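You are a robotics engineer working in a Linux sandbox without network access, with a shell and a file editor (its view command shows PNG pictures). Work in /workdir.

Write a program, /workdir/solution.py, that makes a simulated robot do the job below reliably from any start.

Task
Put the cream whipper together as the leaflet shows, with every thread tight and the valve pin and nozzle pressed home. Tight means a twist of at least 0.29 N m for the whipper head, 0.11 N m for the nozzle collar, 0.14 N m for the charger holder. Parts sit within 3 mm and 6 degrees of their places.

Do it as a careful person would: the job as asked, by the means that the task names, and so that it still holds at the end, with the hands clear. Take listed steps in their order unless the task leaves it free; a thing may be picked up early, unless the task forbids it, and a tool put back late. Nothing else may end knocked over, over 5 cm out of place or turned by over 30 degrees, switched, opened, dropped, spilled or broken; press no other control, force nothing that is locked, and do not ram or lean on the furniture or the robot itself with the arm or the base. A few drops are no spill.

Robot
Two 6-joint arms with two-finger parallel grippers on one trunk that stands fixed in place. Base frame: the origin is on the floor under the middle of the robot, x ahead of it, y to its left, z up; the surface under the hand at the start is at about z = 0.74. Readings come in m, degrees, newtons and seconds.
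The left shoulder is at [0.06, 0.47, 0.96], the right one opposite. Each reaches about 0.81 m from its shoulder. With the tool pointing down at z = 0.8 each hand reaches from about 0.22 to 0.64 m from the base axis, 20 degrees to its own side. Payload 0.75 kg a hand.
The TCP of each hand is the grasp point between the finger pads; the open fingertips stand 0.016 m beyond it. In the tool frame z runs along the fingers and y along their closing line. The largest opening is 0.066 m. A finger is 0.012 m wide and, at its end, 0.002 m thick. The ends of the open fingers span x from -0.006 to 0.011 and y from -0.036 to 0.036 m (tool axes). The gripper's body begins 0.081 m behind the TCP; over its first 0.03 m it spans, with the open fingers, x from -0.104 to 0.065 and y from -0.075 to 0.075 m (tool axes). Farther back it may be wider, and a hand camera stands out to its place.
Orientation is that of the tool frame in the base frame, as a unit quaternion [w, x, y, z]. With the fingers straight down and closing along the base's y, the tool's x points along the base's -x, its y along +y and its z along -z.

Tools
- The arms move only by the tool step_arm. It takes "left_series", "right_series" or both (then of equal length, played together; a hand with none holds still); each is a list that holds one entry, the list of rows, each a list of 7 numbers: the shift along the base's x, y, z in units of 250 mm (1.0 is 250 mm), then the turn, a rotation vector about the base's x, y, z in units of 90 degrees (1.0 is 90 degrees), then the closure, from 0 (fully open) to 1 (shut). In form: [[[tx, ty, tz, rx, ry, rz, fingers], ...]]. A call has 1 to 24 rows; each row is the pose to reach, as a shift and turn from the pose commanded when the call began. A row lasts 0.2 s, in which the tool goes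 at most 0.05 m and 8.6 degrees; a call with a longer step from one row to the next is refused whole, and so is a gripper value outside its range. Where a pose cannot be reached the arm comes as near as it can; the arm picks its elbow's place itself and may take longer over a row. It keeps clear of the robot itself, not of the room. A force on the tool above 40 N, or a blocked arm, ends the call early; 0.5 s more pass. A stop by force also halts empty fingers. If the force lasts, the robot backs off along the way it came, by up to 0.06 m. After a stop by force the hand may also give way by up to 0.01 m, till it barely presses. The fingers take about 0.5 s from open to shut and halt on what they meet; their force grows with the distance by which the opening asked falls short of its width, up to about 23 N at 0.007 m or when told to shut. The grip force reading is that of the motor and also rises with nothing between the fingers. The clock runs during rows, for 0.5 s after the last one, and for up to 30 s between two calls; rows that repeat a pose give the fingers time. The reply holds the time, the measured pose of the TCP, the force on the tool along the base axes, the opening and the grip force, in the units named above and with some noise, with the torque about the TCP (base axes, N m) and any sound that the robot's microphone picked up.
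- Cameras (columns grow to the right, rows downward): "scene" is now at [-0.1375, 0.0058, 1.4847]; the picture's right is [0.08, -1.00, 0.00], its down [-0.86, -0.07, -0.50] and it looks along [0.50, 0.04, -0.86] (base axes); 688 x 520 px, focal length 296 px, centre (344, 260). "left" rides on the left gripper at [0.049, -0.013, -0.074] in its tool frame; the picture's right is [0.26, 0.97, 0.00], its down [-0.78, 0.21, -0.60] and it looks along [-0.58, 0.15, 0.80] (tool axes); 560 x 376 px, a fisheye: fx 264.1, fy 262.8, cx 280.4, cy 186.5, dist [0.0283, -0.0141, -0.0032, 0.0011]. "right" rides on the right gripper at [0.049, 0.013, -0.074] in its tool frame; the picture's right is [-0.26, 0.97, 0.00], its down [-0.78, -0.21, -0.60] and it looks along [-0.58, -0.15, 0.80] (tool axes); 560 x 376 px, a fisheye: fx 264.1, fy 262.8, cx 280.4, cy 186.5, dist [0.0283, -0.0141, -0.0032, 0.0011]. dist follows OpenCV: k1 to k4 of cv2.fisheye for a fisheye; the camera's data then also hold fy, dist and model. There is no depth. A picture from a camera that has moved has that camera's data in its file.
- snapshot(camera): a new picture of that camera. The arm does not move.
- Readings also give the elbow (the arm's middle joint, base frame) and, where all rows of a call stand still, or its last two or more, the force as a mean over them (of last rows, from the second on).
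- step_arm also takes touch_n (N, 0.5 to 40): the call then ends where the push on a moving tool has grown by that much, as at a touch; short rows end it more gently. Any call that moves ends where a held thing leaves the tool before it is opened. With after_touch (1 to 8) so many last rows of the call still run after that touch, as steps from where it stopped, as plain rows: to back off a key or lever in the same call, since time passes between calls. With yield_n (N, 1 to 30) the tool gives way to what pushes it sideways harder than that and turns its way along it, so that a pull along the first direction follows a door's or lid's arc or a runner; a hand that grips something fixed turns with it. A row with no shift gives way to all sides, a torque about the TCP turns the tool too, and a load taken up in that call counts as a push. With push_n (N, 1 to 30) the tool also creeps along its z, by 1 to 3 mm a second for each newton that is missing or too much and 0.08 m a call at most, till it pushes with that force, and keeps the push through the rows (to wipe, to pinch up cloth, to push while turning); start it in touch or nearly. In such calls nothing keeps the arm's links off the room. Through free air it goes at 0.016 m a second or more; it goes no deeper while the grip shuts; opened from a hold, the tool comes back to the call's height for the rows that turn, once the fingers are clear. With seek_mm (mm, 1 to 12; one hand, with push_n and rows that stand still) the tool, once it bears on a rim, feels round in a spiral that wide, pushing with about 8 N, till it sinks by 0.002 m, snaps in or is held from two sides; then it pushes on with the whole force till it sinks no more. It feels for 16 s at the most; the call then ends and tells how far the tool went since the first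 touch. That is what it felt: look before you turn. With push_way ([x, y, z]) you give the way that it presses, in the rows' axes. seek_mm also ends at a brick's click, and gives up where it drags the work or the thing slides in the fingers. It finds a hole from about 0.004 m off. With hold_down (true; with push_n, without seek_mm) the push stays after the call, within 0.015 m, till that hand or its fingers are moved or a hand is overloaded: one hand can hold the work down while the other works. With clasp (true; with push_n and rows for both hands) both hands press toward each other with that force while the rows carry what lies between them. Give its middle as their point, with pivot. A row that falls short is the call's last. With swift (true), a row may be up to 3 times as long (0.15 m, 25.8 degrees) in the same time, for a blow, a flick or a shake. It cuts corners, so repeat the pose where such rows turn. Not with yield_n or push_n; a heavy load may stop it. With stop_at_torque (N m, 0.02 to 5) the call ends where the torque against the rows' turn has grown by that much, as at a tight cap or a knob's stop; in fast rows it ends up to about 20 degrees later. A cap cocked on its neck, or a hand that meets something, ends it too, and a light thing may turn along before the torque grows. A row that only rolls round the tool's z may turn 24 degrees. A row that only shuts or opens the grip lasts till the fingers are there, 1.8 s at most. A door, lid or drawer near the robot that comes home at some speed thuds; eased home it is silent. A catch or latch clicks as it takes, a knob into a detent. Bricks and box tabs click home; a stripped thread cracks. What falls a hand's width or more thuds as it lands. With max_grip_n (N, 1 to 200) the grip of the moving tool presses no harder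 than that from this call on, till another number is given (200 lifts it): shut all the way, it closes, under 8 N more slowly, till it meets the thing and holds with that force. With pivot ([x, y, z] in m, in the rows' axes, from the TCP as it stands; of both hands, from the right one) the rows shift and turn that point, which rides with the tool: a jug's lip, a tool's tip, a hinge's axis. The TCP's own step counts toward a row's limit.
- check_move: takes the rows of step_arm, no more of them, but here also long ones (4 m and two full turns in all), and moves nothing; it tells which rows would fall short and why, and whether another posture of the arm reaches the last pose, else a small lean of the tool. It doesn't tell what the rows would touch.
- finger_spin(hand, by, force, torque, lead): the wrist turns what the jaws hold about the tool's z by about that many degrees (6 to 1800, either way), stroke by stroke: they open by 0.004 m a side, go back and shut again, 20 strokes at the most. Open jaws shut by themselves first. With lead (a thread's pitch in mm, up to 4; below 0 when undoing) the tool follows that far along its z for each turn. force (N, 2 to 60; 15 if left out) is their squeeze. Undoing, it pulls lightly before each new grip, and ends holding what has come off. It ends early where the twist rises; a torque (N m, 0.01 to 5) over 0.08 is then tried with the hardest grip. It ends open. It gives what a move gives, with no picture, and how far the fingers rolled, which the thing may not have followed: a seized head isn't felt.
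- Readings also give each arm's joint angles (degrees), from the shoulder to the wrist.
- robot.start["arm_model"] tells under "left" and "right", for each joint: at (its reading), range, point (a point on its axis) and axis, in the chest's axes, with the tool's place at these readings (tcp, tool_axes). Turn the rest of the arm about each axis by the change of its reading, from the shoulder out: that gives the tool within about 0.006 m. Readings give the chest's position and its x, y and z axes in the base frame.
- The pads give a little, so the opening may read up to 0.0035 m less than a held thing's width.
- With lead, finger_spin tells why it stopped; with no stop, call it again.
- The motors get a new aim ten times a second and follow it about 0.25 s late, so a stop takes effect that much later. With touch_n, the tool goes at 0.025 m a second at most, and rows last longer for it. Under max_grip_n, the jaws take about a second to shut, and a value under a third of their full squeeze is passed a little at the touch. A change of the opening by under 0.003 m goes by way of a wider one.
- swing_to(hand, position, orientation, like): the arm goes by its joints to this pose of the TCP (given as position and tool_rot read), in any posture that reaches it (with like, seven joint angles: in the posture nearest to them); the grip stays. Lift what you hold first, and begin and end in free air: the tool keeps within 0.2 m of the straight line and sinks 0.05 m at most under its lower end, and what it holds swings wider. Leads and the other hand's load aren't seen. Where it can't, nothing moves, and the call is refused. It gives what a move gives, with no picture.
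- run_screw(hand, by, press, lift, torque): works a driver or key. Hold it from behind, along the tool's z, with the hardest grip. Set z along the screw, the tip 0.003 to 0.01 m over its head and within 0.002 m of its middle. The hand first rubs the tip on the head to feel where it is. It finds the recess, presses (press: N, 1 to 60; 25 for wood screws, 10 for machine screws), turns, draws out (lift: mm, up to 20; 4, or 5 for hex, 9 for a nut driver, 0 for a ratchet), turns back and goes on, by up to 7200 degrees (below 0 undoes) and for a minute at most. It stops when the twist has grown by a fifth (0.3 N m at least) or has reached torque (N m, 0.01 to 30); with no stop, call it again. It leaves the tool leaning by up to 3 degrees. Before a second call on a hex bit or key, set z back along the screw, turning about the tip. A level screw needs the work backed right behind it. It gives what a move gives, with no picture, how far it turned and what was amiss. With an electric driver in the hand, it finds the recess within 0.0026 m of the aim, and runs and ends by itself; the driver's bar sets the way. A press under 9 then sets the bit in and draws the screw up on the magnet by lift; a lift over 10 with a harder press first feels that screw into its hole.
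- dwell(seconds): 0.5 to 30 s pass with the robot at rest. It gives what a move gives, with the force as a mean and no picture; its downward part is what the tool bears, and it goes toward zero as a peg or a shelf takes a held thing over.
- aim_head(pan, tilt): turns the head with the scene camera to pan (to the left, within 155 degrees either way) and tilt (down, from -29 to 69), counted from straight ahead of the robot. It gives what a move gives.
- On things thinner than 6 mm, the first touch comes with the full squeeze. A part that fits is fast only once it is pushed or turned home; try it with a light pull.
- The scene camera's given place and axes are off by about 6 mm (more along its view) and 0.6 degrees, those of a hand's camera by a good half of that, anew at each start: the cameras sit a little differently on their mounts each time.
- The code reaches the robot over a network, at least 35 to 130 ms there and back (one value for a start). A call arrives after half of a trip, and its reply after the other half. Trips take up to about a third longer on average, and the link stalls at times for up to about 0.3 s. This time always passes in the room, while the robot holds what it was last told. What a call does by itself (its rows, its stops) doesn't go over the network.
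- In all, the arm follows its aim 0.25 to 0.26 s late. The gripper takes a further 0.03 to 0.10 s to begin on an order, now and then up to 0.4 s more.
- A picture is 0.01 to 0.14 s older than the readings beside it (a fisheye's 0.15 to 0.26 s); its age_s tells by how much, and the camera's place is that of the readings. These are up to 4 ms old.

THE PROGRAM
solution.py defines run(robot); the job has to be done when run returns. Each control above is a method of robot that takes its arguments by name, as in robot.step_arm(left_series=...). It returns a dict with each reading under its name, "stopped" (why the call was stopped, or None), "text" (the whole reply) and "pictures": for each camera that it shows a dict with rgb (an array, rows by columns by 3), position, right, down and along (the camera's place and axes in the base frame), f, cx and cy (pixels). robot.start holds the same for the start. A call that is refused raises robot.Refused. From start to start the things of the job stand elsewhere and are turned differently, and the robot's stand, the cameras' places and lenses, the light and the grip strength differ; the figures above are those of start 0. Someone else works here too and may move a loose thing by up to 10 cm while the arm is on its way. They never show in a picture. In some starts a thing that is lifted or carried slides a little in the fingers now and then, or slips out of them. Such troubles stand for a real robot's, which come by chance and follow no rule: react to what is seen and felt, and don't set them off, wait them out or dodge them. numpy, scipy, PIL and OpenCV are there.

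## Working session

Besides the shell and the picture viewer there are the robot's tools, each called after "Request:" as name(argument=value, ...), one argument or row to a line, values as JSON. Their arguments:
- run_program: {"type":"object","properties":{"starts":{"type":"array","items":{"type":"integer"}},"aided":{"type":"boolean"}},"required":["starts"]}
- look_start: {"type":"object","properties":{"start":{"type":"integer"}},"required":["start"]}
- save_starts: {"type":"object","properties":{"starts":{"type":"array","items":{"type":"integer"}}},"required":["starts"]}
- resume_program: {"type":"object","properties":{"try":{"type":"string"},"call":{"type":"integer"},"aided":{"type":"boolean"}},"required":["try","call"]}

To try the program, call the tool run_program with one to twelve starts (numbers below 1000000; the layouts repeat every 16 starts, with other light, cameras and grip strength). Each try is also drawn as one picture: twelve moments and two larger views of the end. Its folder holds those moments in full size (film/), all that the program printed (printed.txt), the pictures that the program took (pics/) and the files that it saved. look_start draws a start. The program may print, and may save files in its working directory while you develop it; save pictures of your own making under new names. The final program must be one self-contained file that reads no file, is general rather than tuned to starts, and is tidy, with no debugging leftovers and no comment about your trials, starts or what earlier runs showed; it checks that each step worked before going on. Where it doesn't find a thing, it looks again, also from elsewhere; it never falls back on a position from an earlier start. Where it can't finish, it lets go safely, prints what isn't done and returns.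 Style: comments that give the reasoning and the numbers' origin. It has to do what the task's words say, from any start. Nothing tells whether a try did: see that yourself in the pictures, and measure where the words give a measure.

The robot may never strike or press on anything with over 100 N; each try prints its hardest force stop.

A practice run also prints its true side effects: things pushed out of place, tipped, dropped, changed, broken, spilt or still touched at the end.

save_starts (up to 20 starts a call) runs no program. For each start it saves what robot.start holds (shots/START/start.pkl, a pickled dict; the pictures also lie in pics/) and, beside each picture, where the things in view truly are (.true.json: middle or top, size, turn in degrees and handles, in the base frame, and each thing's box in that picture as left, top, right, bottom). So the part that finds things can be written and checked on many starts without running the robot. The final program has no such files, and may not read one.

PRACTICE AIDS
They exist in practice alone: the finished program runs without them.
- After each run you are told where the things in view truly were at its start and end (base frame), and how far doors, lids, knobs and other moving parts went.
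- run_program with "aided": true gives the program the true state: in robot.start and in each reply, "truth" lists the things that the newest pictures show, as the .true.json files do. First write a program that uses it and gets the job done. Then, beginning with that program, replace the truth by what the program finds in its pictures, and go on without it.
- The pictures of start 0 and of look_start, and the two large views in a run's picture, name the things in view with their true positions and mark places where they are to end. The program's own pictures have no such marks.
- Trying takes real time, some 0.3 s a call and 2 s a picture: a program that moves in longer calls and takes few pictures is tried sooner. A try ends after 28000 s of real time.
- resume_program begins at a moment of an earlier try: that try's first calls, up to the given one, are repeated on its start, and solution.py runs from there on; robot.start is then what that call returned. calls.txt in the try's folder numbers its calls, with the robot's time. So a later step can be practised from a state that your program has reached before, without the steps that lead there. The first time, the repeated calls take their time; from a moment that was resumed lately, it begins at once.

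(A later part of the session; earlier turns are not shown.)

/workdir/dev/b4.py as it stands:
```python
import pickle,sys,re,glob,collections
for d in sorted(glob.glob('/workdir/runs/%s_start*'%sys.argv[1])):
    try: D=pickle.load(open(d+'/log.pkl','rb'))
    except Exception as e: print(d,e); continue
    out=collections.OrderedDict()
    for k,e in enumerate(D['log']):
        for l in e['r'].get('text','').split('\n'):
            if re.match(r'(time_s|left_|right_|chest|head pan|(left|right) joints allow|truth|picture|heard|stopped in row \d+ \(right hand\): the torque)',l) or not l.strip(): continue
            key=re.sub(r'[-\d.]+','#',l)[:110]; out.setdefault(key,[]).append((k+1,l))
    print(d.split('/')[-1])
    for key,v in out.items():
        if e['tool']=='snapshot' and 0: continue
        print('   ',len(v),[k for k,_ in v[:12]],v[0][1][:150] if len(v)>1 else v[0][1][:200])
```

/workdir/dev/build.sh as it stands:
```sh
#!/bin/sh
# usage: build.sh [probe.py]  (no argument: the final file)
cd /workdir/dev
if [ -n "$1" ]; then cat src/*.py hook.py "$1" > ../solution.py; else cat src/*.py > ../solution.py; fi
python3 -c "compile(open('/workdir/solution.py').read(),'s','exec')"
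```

View /workdir/runs/029_start75/film.png

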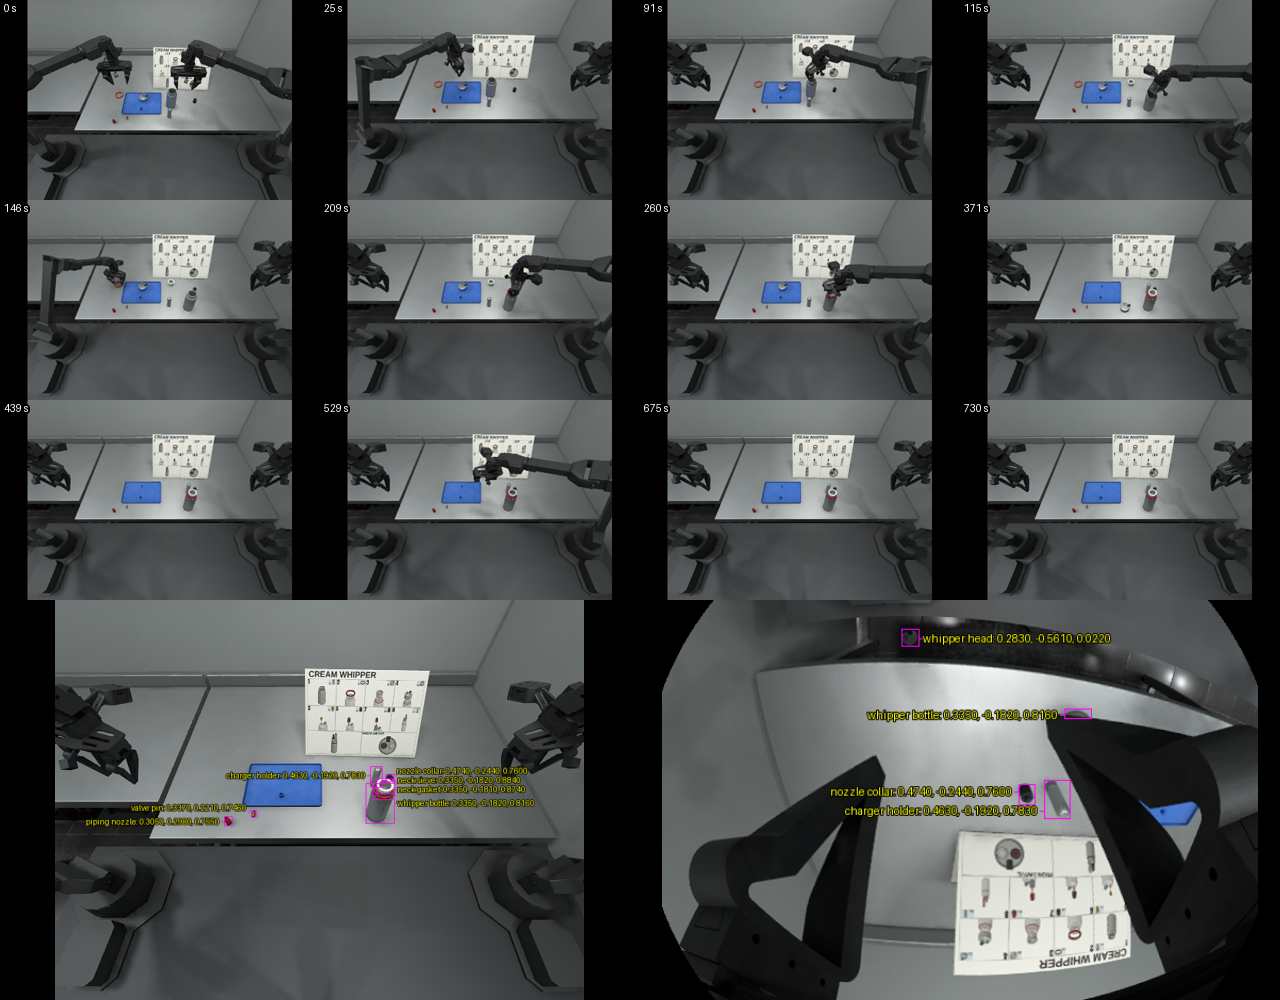

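```bash
cd /workdir/runs; for d in 029_start*; do echo "== $d"; grep -E "TROUBLE|STOP|HEARD|tighten|choose False|DONE" $d/notes.txt | sed -E 's/^([0-9]+) [0-9]+s [0-9]+m/\1/; s/(DONE [a-z]+ h [0-9.]+).*(true\[[^]]*\] t[0-9]+).*\|.*/\1 \2/; s/(tighten [A-Za-z]+).*(( -?[0-9]+:-?[0-9.]+){5})$/\1 \2/' | awk '!/HEARD snap/' | cut -c1-150 | head -16; done; cd ../dev; python3 b4.py 029 | cut -c1-200
```

```text
== 029_start60
106 DONE gasket h 130.9 true[ 368 -137  874] t0
108   choose False [0.28 0.26 0.25] sieve est[416  12 761] t0 true[342 -28 760] t0 y-52
108 TROUBLE the sieve is not where it was @ mount fetch take examine
174 DONE sieve h 127.7 true[ 367 -136  884] t0
335   tighten True  77:0.43 78:0.43 80:0.51 81:0.54 81:0.11
348 DONE head h 137.6 true[ 364 -135  900] t0
386 HEARD thud
389 TROUBLE the pin is not where it was @ mount examine look
426 TROUBLE the pin is not where it was @ mount retake take examine look
464 TROUBLE the pin is not where it was @ mount retake take examine look
502 TROUBLE the pin is not where it was @ mount retake take examine look
540 TROUBLE the pin is not where it was @ mount retake take examine look
578 TROUBLE the pin is not where it was @ mount retake take examine look
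== 029_start61
81 DONE gasket h 130.6 true[326 -76 874] t0
136 DONE sieve h 128.3 true[326 -75 884] t0
308   tighten True  57:0.31 57:0.50 58:0.57 59:0.61 59:0.03
320 DONE head h 138.3 true[322 -78 900] t0
389 TROUBLE the pin is not home @ _run_code mount
432 HEARD thud
432 TROUBLE the pin is not in the grip @ mount retake take shut feel
470 TROUBLE the pin is not where it was @ mount retake take examine look
508 TROUBLE the pin is not where it was @ mount retake take examine look
546 TROUBLE the pin is not where it was @ mount retake take examine look
584 TROUBLE the pin is not where it was @ mount retake take examine look
== 029_start62
116 DONE gasket h 130.6 true[ 300 -203  874] t0
172 DONE sieve h 128.0 true[ 300 -202  884] t0
321   tighten True  87:0.42 88:0.50 89:0.53 91:0.62 91:-0.00
334 DONE head h 138.7 true[ 297 -201  900] t0
370 DONE pin h 32.8 true[ 294 -215  923] t0
492   tighten True  -8:-0.03 -7:0.22 -7:0.21 -5:0.22 -5:0.03
505 DONE collar h 33.3 true[ 292 -219  930] t0
546 DONE nozzle h 28.0 true[ 293 -219  954] t0
687   tighten True  47:0.25 48:0.22 49:0.28 51:0.30 51:0.02
703 DONE holder h 36.5 true[ 307 -193  954] t0
== 029_start63
141 DONE gasket h 130.4 true[ 368 -169  874] t0
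204 DONE sieve h 127.9 true[ 369 -169  884] t0
362   tighten True  93:0.41 93:0.49 95:0.47 96:0.55 96:0.01
375 DONE head h 135.8 true[ 368 -167  900] t0
377   choose False [0.1 0.1 0.1] pin est[280 -39 749] t0 true[279  24 746] t90 y-2
377 TROUBLE the pin is not where it was @ mount fetch take examine
495 DONE pin h 36.5 true[ 375 -155  923] t4
628   tighten True  -31:0.07 -31:0.21 -29:0.23 -28:0.26 -28:-0.01
644 DONE collar h 32.6 true[ 376 -157  930] t0
678 DONE nozzle h 29.6 true[ 377 -156  955] t0
811   tighten True  33:0.23 34:0.24 35:0.28 37:0.28 37:0.01
827 DONE holder h 32.0 true[ 358 -182  954] t0
== 029_start64
124 DONE gasket h 130.3 true[ 404 -147  874] t0
198 DONE sieve h 128.2 true[ 404 -146  884] t0
381   tighten True  -158:0.25 -158:0.50 -157:0.49 -156:0.57 -155:0.03
394 DONE head h 138.5 true[ 404 -141  900] t0
486 DONE pin h 32.8 true[ 394 -131  923] t2
628   tighten True  -9:0.09 -8:0.23 -7:0.19 -5:0.26 -5:0.02
641 DONE collar h 32.3 true[ 394 -132  930] t0
711 DONE nozzle h 27.7 true[ 394 -132  954] t0
876   tighten True  77:0.21 79:0.20 80:0.29 82:0.30 82:0.02
889 DONE holder h 34.2 true[ 407 -157  954] t0
== 029_start66
104 DONE gasket h 130.9 true[ 341 -151  874] t0
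167 DONE sieve h 128.4 true[ 341 -150  884] t0
289   tighten True  86:0.35 87:0.50 88:0.58 89:0.61 89:0.06
302 DONE head h 138.7 true[ 337 -146  900] t0
340 DONE pin h 32.8 true[ 332 -160  923] t1
478   tighten True -15:0.17 -14:0.23 -13:0.25 -13:-0.01
494 DONE collar h 33.2 true[ 330 -163  930] t0
539 DONE nozzle h 29.3 true[ 330 -163  955] t1
643   tighten True  31:0.21 33:0.23 34:0.27 36:0.32 36:-0.08
659 DONE holder h 34.7 true[ 350 -141  954] t0
== 029_start69
115 TROUBLE the bottle is not where it was @ mount insert look
208 TROUBLE neither hand can move the bottle @ mount arrange shift
241 TROUBLE neither hand can move the bottle @ mount arrange shift
274 TROUBLE neither hand can move the bottle @ mount arrange shift
307 TROUBLE neither hand can move the bottle @ mount arrange shift
340 TROUBLE neither hand can move the bottle @ mount arrange shift
== 029_start71
117 DONE gasket h 130.7 true[ 322 -181  874] t0
176 DONE sieve h 128.1 true[ 321 -181  884] t0
316   tighten True  -127:0.37 -126:0.42 -125:0.50 -123:0.57 -123:-0.01
331 DONE head h 139.5 true[ 317 -182  900] t0
367 DONE pin h 33.7 true[ 322 -196  923] t1
516   tighten True  -14:0.20 -13:0.22 -11:0.20 -10:0.21 -10:0.06
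529 DONE collar h 33.3 true[ 318 -201  930] t0
562 DONE nozzle h 28.2 true[ 318 -201  954] t1
701   tighten True  49:0.01 49:0.22 50:0.29 51:0.26 51:0.09
717 DONE holder h 32.0 true[ 316 -171  954] t0
== 029_start72
107 DONE gasket h 130.5 true[ 323 -189  874] t0
164 DONE sieve h 127.5 true[ 323 -189  884] t0
318   tighten True  134:0.45 135:0.49 136:0.51 138:0.53 137:0.06
334 DONE head h 139.8 true[ 322 -190  900] t0
371 DONE pin h 35.1 true[ 309 -185  926] t4
462   tighten True  -21:0.05 -20:0.23 -19:0.18 -17:0.25 -17:0.03
478 DONE collar h 33.4 true[ 307 -189  930] t0
514 DONE nozzle h 26.9 true[ 307 -189  954] t0
665   tighten True  62:0.24 63:0.27 65:0.22 66:0.29 66:0.00
681 DONE holder h 31.1 true[ 333 -206  954] t0
== 029_start73
109 DONE gasket h 130.3 true[ 415 -137  874] t0
168 DONE sieve h 128.2 true[ 416 -136  884] t0
315   tighten True  75:0.29 76:0.51 77:0.57 78:0.63 78:0.01
328 DONE head h 137.5 true[ 409 -138  900] t0
355   choose False [0.1 0.1 0.1] pin est[278 -32 749] t0 true[280  34 746] t90 y-4
355 TROUBLE the pin is not where it was @ mount fetch take examine
509 DONE pin h 33.1 true[ 408 -153  923] t0
613   tighten True  -14:0.16 -13:0.25 -11:0.21 -10:0.24 -10:0.00
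629 DONE collar h 33.4 true[ 411 -152  930] t0
667 DONE nozzle h 26.4 true[ 411 -152  954] t1
774   tighten True  16:0.23 18:0.26 19:0.26 20:0.28 20:0.01
787 DONE holder h 34.3 true[ 429 -129  954] t0
== 029_start74
110 DONE gasket h 130.7 true[ 410 -139  874] t0
166 DONE sieve h 128.2 true[ 410 -138  884] t0
328   tighten True  86:0.19 86:0.45 87:0.53 88:0.59 88:-0.01
341 DONE head h 137.7 true[ 406 -137  900] t0
401 DONE pin h 32.8 true[ 400 -150  923] t0
533   tighten True  -7:0.12 -6:0.17 -5:0.23 -3:0.25 -3:0.07
546 DONE collar h 33.5 true[ 402 -148  930] t0
617 DONE nozzle h 29.2 true[ 402 -148  954] t0
775   tighten True  121:0.23 121:0.26 123:0.27 124:0.28 125:0.02
789 DONE holder h 32.0 true[ 435 -129  954] t0
== 029_start75
119 DONE gasket h 130.2 true[ 335 -182  874] t0
150 DONE sieve h 127.9 true[ 335 -182  884] t0
212 HEARD thud, thud, thud, thud
212 STOP stopped in row 16 (right hand): the held thing left the tool; the commanded pose is now the measured one
212 TROUBLE the right arm was stopped: stopped in row 16 (right hand): the held thing left the tool; the commanded pose is now the measured one @ moun
213 HEARD thud
246 TROUBLE neither hand can move the head @ mount fetch shift
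278 TROUBLE neither hand can move the head @ mount fetch shift
310 TROUBLE neither hand can move the head @ mount fetch shift
342 TROUBLE neither hand can move the head @ mount fetch shift
374 TROUBLE neither hand can move the head @ mount fetch shift
029_start60
    152 [4, 6, 8, 10, 12, 14, 17, 19, 21, 23, 25, 27] taken
029_start61
    149 [4, 6, 8, 10, 12, 14, 17, 19, 21, 23, 25, 27] taken
029_start62
    119 [4, 6, 8, 10, 12, 14, 17, 19, 21, 23, 25, 27] taken
029_start63
    148 [4, 6, 8, 10, 12, 14, 17, 19, 22, 24, 26, 28] taken
029_start64
    136 [4, 6, 8, 10, 12, 14, 17, 19, 21, 23, 25, 27] taken
029_start66
    112 [4, 6, 8, 10, 12, 14, 17, 19, 21, 23, 25, 27] taken
029_start69
    108 [4, 6, 8, 10, 12, 14, 17, 19, 22, 24, 26, 28] taken
029_start71
    117 [4, 6, 8, 10, 12, 14, 17, 19, 21, 23, 25, 27] taken
029_start72
    114 [4, 6, 8, 10, 12, 14, 17, 19, 21, 23, 25, 27] taken
029_start73
    144 [4, 6, 8, 10, 12, 14, 17, 19, 21, 23, 25, 27] taken
029_start74
    129 [4, 6, 8, 10, 12, 14, 17, 19, 21, 23, 25, 27] taken
029_start75
    117 [4, 6, 8, 10, 12, 14, 17, 19, 21, 23, 25, 27] taken
    1 [212] stopped in row 16 (right hand): the held thing left the tool; the commanded pose is now the measured one
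```

```bash
cd /workdir; cat build.sh; wc -l dev/src/*; cat dev/src/10_kin* dev/src/20_shapes*
```

```text
   173 dev/src/10_kin.py
   208 dev/src/20_shapes.py
   129 dev/src/25_picture.py
   258 dev/src/30_world.py
   174 dev/src/35_find.py
   151 dev/src/40_drive.py
   233 dev/src/50_arm.py
   373 dev/src/60_hands.py
   435 dev/src/70_job.py
  2134 total
from contextlib import suppress
from functools import partial
from itertools import product

import cv2
import numpy as np
from scipy.spatial import ConvexHull
from scipy.spatial.transform import Rotation

MM = 0.001
DEG = np.pi / 180
ROUND = np.arange(-180, 180, 15) * DEG
UP = np.array([0.0, 0.0, 1.0])
DOWN = np.diag([-1.0, 1.0, -1.0])  # fingers straight down, closing along the base's y
HANDS = ("left", "right")


class Trouble(Exception):
    """A step did not work out; whoever catches this looks again and retries, or gives up."""


# ---------------------------------------------------------------------------------------------
# Geometry. A pose is a 4 x 4 matrix; a twist is (rotation vector, shift) about a pose's origin.
# ---------------------------------------------------------------------------------------------

def rot_y(a):
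    return np.array([[np.cos(a), 0, np.sin(a)], [0, 1, 0], [-np.sin(a), 0, np.cos(a)]])


def rot_z(a):
    return np.array([[np.cos(a), -np.sin(a), 0], [np.sin(a), np.cos(a), 0], [0, 0, 1]])


def rot_exp(v):
    return cv2.Rodrigues(np.asarray(v, float))[0]


def rot_log(R):
    return Rotation.from_matrix(R).as_rotvec()


def skew(v):
    return np.array([[0, -v[2], v[1]], [v[2], 0, -v[0]], [-v[1], v[0], 0]])


def unit(v):
    return v / (np.linalg.norm(v, axis=-1, keepdims=True) + 1e-12)


def apart(a, b):
    """The distance in the table's plane."""
    return np.linalg.norm((a - b)[..., :2], axis=-1)


def wrap(a):
    return (a + np.pi) % (2 * np.pi) - np.pi


def pose(p=(0, 0, 0), R=np.eye(3)):
    T = np.eye(4)
    T[:3, :3], T[:3, 3] = R, p
    return T


def inverse(T):
    return pose(-T[:3, :3].T @ T[:3, 3], T[:3, :3].T)


def carry(T, points):
    return np.asarray(points) @ T[:3, :3].T + T[:3, 3]


def shifted(T, d):
    return pose(T[:3, 3] + d, T[:3, :3])


def twisted(T, twist):
    return pose(T[:3, 3] + twist[3:], rot_exp(twist[:3]) @ T[:3, :3])


def twist_between(A, B):
    return np.r_[rot_log(B[:3, :3] @ A[:3, :3].T), B[:3, 3] - A[:3, 3]]


def turn_onto(a, b):
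    """The smallest rotation that takes direction a to direction b."""
    axis = np.cross(a, b)
    return rot_exp(unit(axis) * np.arctan2(np.linalg.norm(axis), a @ b))


def yaw_of(T):
    return np.arctan2(T[1, 0], T[0, 0])


def lean_of(T):
    """The angle of a tool's fingers from straight down."""
    return np.arccos(min(1, -T[2, 2]))


class Chain:
    """One arm's kinematics: base yaw, shoulder, elbow and a roll-pitch-roll wrist."""

    def __init__(self, model, chest):
        real = [0, 1, 3, 4, 5, 6]  # the model's third joint is a dummy
        at = np.array(model["at"])[real] * DEG
        point = np.array(model["point"]) + chest
        self.limits = np.array(model["range"])[real] * DEG
        self.sign = np.sign(model["axis"][0][2])  # the two arms count mirrored
        self.shoulder = point[1]
        upper = point[3] - point[1]
        self.upper = np.linalg.norm(upper)
        self.fore = np.linalg.norm(point[5] - point[3])
        self.hand = np.linalg.norm(np.array(model["tcp"]) + chest - point[5])
        # The elbow sits off the upper arm's line by a fixed angle.
        self.bend = np.arctan2(upper[:2] @ unit(point[5, :2] - point[1, :2]), upper[2]) - at[1]

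    def frames(self, q):
        """The joints' axes, a point on each of them, and the tool's pose."""
        base = rot_z(self.sign * q[0])
        elbow = self.shoulder + (base @ rot_y(q[1] + self.bend))[:, 2] * self.upper
        fore = base @ rot_y(q[1] + q[2])
        wrist = elbow + fore[:, 2] * self.fore
        rolled = fore @ rot_z(self.sign * q[3])
        tool = rolled @ rot_y(q[4]) @ rot_z(self.sign * q[5])
        axes = np.array([self.sign * UP, base[:, 1], base[:, 1], self.sign * fore[:, 2],
                         rolled[:, 1], self.sign * tool[:, 2]])
        points = np.array([self.shoulder, self.shoulder, elbow, wrist, wrist, wrist])
        return axes, points, pose(wrist + tool[:, 2] * self.hand, tool)

    def forward(self, q):
        return self.frames(q)[2]

    def jacobian(self, q):
        axes, points, T = self.frames(q)
        return np.vstack([axes.T, np.cross(axes, T[:3, 3] - points).T])

    def weight(self, q):
        """Gravity's torque on each joint, for upper arm, forearm and hand of 0.8, 0.7, 0.7 kg."""
        axes, points, T = self.frames(q)
        middles = [points[1:3].mean(0), points[2:4].mean(0), points[3] + 0.08 * T[:3, 2]]
        arms = np.cross(np.array(middles) - points[:, None], -9.81 * UP)
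        carried = np.array([[0.8, 0.7, 0.7]] * 2 + [[0, 0.7, 0.7]] + [[0, 0, 0.7]] * 3)
        return np.einsum("jkc,jk,jc->j", arms, carried, axes)

    def solve(self, T):
        """Joint angles for a tool pose (elbow up, forearm rolled least), or None if too far."""
        w = T[:3, 3] - self.hand * T[:3, 2] - self.shoulder
        c = (w @ w - self.upper ** 2 - self.fore ** 2) / (2 * self.upper * self.fore)
        if abs(c) > 1:
            return None
        elbow, heading = np.arccos(c), np.arctan2(w[1], w[0])
        lean = np.arctan2(np.hypot(w[0], w[1]), w[2]) - np.arctan2(
            self.fore * np.sin(elbow), self.upper + self.fore * np.cos(elbow))
        M = (rot_z(heading) @ rot_y(lean + elbow)).T @ T[:3, :3]
        side = 1.0 if M[0, 2] >= 0 else -1.0
        return np.array([self.sign * heading, lean - self.bend, elbow + self.bend,
                         self.sign * np.arctan2(side * M[1, 2], side * M[0, 2]),
                         side * np.arccos(np.clip(M[2, 2], -1, 1)),
                         self.sign * np.arctan2(side * M[2, 1], -side * M[2, 0])])

    def room(self, q):
        """The least angle to a joint's end; a nearly stretched elbow counts as an end."""
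        stretch = (q[2] - self.bend - 12 * DEG) / 2
        return min((q - self.limits[:, 0]).min(), (self.limits[:, 1] - q).min(), stretch)

    def blend(self, q, T):
        """Joint readings come in 0.1 degree and the pose in 0.1 mm: this uses the best of both."""
        weight = 1 / np.r_[[0.08 * DEG] * 3, [0.1 * MM] * 3]
        J = self.jacobian(q) * weight[:, None]
        miss = twist_between(self.forward(q), T) * weight
        return q + np.linalg.solve(J.T @ J + np.eye(6) / (0.1 * DEG) ** 2, J.T @ miss)




# ---------------------------------------------------------------------------------------------
# Shapes, measured in close pictures of the parts. Sizes are in mm; each part stands on z = 0
# the way up that it has in the leaflet.
# ---------------------------------------------------------------------------------------------

def block(x, y, z, rounding=0, R=np.eye(3)):
    """A box to keep clear of, by its spans in mm; `rounding` widens it all round its z."""
    spans = np.array([x, y, z]) * MM
    return pose(R @ spans.mean(1), R), np.ptp(spans, axis=1) / 2, rounding * MM


class Shape:
    """Turned solids about upright axes, plus straight edges.

    A solid is (x, y, profile). The profile runs from the foot up the outside and down the
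    inside, as (radius, height, shows): `shows` has "c" if the circle there makes a good edge in
    a picture, and "s" if the side from there to the next point makes a good silhouette.
    A line is (from, to, facing): it only shows from the side that `facing` points to.
    """

    def __init__(self, colour, solids=(), lines=(), blocks=()):
        self.colour, self.blocks, self.bulges = colour, list(blocks), list(blocks)
        self.circles, self.sides, walls = [], [], [np.zeros((0, 6))]
        for x, y, profile in solids:
            for (r0, z0, shows), (r1, z1, _) in zip(profile, profile[1:] + profile[:1]):
                wall = np.array([x, y, r0, z0, r1, z1 + 1e-3 * (z0 == z1)]) * MM
                if r0 or r1:
                    walls.append(wall[None])
                if "c" in shows:
                    self.circles.append(wall[:4])
                if "s" in shows:
                    self.sides.append(wall)
                if z1 > z0 and r0:
                    self.blocks.append(block((x, x), (y, y), (z0, z1), max(r0, r1)))
        self.walls = np.vstack(walls)
        self.lines = [(np.array(a) * MM, np.array(b) * MM, np.array(n)) for a, b, n in lines]
        ring = np.arange(16) * np.pi / 8
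        self.hull = np.array([(x + r * np.cos(a), y + r * np.sin(a), z)
                              for x, y, r, z in self.walls[:, :4] for a in ring]
                             + [end for line in self.lines for end in line[:2]])
        self.height = self.hull[:, 2].max()
        self.radius = max((r for _, _, r, _ in self.circles), default=0)
        self.middle = UP * self.height / 2
        self.core = Shape(colour, solids[:1]) if len(solids) > 1 else self

    def stays(self, R):
        """Whether R is a way for it to stay.

        A slim part does not stand on a narrow top, and a flat ring is the same either way up.
        """
        top = np.hypot(*self.hull[self.hull[:, 2] > self.height - MM, :2].T).max()
        return R[2, 2] > -0.5 or 0.2 < top / self.height < 2

    def resting(self, spot, R):
        """The pose, turned by R, in which it rests on the point `spot` with its middle over it."""
        return pose(spot - (R @ self.middle) * [1, 1, 0] - UP * (self.hull @ R[2]).min(), R)

    def outline(self, eye, step):
        """Points on the edges seen from `eye`, about `step` apart, and the edges' directions."""
        points, tangents = [], []

        def straight(a, b):
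            n = int(np.clip(np.linalg.norm(b - a) / step, 2, 20))
            points.append(a + np.outer((np.arange(n) + 1) / (n + 1), b - a))
            tangents.append(np.tile(unit(b - a), (n, 1)))

        for x, y, r, z in self.circles:
            a = np.linspace(0, 2 * np.pi, int(np.clip(2 * np.pi * r / step, 8, 40)), endpoint=False)
            points.append(np.c_[x + r * np.cos(a), y + r * np.sin(a), z + 0 * a])
            tangents.append(np.c_[-np.sin(a), np.cos(a), 0 * a])
        for x, y, r0, z0, r1, z1 in self.sides:
            # A cone's silhouettes lie where the line of sight grazes it.
            graze = (r0 + (r1 - r0) * (eye[2] - z0) / (z1 - z0)) / np.hypot(eye[0] - x, eye[1] - y)
            for turn in (-1, 1) if abs(graze) < 0.95 else ():
                a = np.arctan2(eye[1] - y, eye[0] - x) + turn * np.arccos(graze)
                straight(*(np.array([x + r * np.cos(a), y + r * np.sin(a), z])
                           for r, z in ((r0, z0), (r1, z1))))
        for a, b, facing in self.lines:
            if (eye - a) @ facing >= 0:
                straight(a, b)
        return np.vstack(points), np.vstack(tangents)

    def hides(self, points, eye):
        """Which points lie behind one of the solids' walls, as seen from `eye`."""
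        x, y, r0, z0, r1, z1 = self.walls.T
        far = np.linalg.norm(eye - points, axis=1, keepdims=True)
        dx, dy, dz = ((eye - points) / far).T[..., None]
        px, py, pz = points[:, :1] - x, points[:, 1:2] - y, points[:, 2:]
        slope = (r1 - r0) / (z1 - z0)
        r = r0 + slope * (pz - z0)
        a = dx * dx + dy * dy - (slope * dz) ** 2 + 1e-12
        b = px * dx + py * dy - r * slope * dz
        square = b * b - a * (px * px + py * py - r * r)
        hidden = np.zeros(len(points), bool)
        for root in (-1, 1):
            t = (root * np.sqrt(np.maximum(square, 0)) - b) / a
            along = (pz + t * dz - z0) / (z1 - z0)
            hidden |= ((square > 0) & (t > MM) & (t < far) & (along >= 0) & (along <= 1)).any(1)
        return hidden


def visible_edges(shown, hiding, eye, focal):
    """The edges, some 4 pixels apart, of (shape, pose) pairs that other such pairs don't hide."""
    points, tangents = [], []
    for shape, T in shown:
        own = carry(inverse(T), eye)
        at, along = shape.outline(own, 4 * np.linalg.norm(own - shape.middle) / focal)
        points.append(carry(T, at))
        tangents.append(along @ T[:3, :3].T)
    points, tangents = np.vstack(points), np.vstack(tangents)
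    for shape, T in hiding:
        into = inverse(T)
        seen = ~shape.hides(carry(into, points), carry(into, eye))
        points, tangents = points[seen], tangents[seen]
    return points, tangents


def tray_lines():
    """A side's foot bounds the blue where its wall faces the camera, else its top does."""
    lines = []
    for turn, (foot, top, half) in enumerate([(133.9, 135, 83), (94.6, 95, 123)] * 2):
        R = rot_z(turn * np.pi / 2)
        for out, z, way in ((foot, 0, 1), (top, 12.2, -1)):
            lines.append((R @ [out, -half, z], R @ [out, half, z], way * R[:, 0]))
    return lines


def loop_lines(*corners):
    return [(a, b, (0, 0, 0)) for a, b in zip(corners, corners[1:] + corners[:1])]


def finger_shape(width):
    """Both fingers' outlines in the tool's frame: the far edge, the tip and the back."""
    lines = []
    for side in (-1, 1):
        for a, b, facing in (((-2.9, 0.1, 14), (-24.1, 6.0, -45), -side),
                             ((7, 0, 16.5), (-2, 0, 16.5), -side),
                             ((8.45, 3.45, 13), (14.1, 15.4, -15), 0)):
            a, b = ((x, side * (width / MM / 2 + y), z) for x, y, z in (a, b))
            lines.append((a, b, (0, facing, 0)))
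    return Shape(None, lines=lines)


# What one finger covers in its camera's picture, as two convex lumps: blade and knuckle.
# The second number counts outward from the pad.
FINGER_LUMPS = [np.array(lump) * MM for lump in (
    [(-2.5, 0, 16.5), (8, 0, 16.5), (8, 2.5, 16.5), (-2.5, 2.5, 16.5), (-32, 8, -67),
     (16, 4, -25), (16, 20, -25), (-32, 30, -67), (16, 8, -67), (16, 30, -67)],
    [(x, y, z) for x, z in ((14, -24), (22, -28), (26, -36), (26, -46), (14, -67), (0, -40))
     for y in (4 - (z + 24) / 10, 22 - (z + 24) / 2.5)])]


def lever_lines():
    """The head's lever, a wedge. A top edge shows well only with the head's top behind it."""
    def corner(side, y, z):
        return 7 * side, y, z
    lines = [(corner(-1, y, z), corner(1, y, z), facing) for y, z, facing in (
        (14, 36.4, (0, 1, 0)), (14, 31.3, (0, -1, 0)), (35.6, 39.8, (0, -1, 1)))]
    for side in (-1, 1):
        lines += [(corner(side, 14, 36.4), corner(side, 35.6, 39.8), (-side, 0, 0)),
                  (corner(side, 14, 31.3), corner(side, 25.8, 31.3), (side, 0, 0)),
                  (corner(side, 25.8, 31.3), corner(side, 36.5, 38.8), (side, 0, 0))]
    return lines


TRAY_HALF, TRAY_FLOOR = np.array([135, 95]) * MM, 4 * MM
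OUTLET, INLET = -14, 16  # along the head's x; its lever points along its y

SHAPES = {
    "tray": Shape("blue", lines=tray_lines(), blocks=[
        *(block((-133, 133), (y, y), (0, 12), 2) for y in (-93, 93)),
        *(block((x, x), (-93, 93), (0, 12), 2) for x in (-133, 133)),
        # A socket on the side toward the robot, and a peg on the other.
        block((5, 5), (50, 50), (0, 18), 8), block((5, 5), (-50, -50), (0, 18), 5)]),
    "leaflet": Shape(None, lines=loop_lines((-209.7, -95.8, 5), (209.7, -95.8, 5),
                                            (209.7, 54, 265), (-209.7, 54, 265)), blocks=[
        block((-210, 210), (-96, 97), (0, 10)),
        block((-210, 210), (-86, -30), (-44, 258), 0, rot_exp([-30 * DEG, 0, 0]))]),
    "bottle": Shape(None, [(0, 0, [
        (0, 0, ""), (32.2, 0, "c"), (33, 1, "s"), (33, 124.5, "c"), (30.9, 129.5, "c"),
        (23.5, 129.5, "s"), (23.5, 151.3, "c"), (21.9, 151.3, "c"), (21.9, 100, ""), (0, 100, "")])]),
    "gasket": Shape("red", [(0, 0, [
        (25.3, 0, "c"), (29.7, 0, "c"), (29.7, 7.4, "c"), (25.3, 7.4, "c")])]),
    "sieve": Shape(None, [(0, 0, [
        (0, 0, ""), (19.2, 0, "c"), (20, 1, "s"), (20, 23.3, ""), (23.2, 23.3, "cs"),
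        (23.3, 31.3, "c"), (17.6, 31.3, "c"), (17.6, 3, ""), (0, 3, "")])]),
    "head": Shape(None, [
        (0, 0, [(0, 0, ""), (30, 0, "cs"), (30, 29.4, "c"), (27.4, 31.3, "c"), (0, 31.3, "")]),
        (OUTLET, 0, [(0, 31.3, ""), (8.1, 31.3, "cs"), (8, 41.2, ""), (7.7, 41.7, "c"),
                     (5.5, 41.7, "c"), (5.5, 31.3, "")]),
        (INLET, 0, [(0, 31.3, ""), (5.9, 31.3, "cs"), (5.9, 43.5, ""), (4.8, 44.4, "c"),
                    (0, 44.4, "")])],
        lever_lines(), [block((-7, 7), (14, 36.5), (31, 40))]),
    "pin": Shape("brass", [(0, 0, [
        (0, 0, ""), (3.6, 0, "c"), (4.6, 1, "s"), (4.6, 9.8, ""), (6, 9.8, "cs"), (6, 21.1, "c"),
        (5.4, 22, "c"), (0, 22, "")])]),
    "collar": Shape("black", [(0, 0, [
        (0, 0, ""), (12, 0, "cs"), (12, 27.6, "c"), (6, 27.6, "s"), (6, 37.6, ""), (4.7, 38.5, "c"),
        (0, 38.5, "")])]),
    "nozzle": Shape("red", [(0, 0, [
        (0, 0, ""), (9.2, 0, "cs"), (9.2, 12.6, "s"), (6.9, 29.5, "c"), (4.7, 29.5, "c"),
        (4.7, 5, ""), (0, 5, "")])]),
    "holder": Shape(None, [(0, 0, [
        (0, 0, ""), (12.5, 0, "cs"), (12.4, 78, ""), (6.9, 85.8, "c"), (0, 85.8, "")])]),
}
PARTS = ("bottle", "gasket", "sieve", "head", "pin", "collar", "nozzle", "holder")cat: build.sh: No such file or directory
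```

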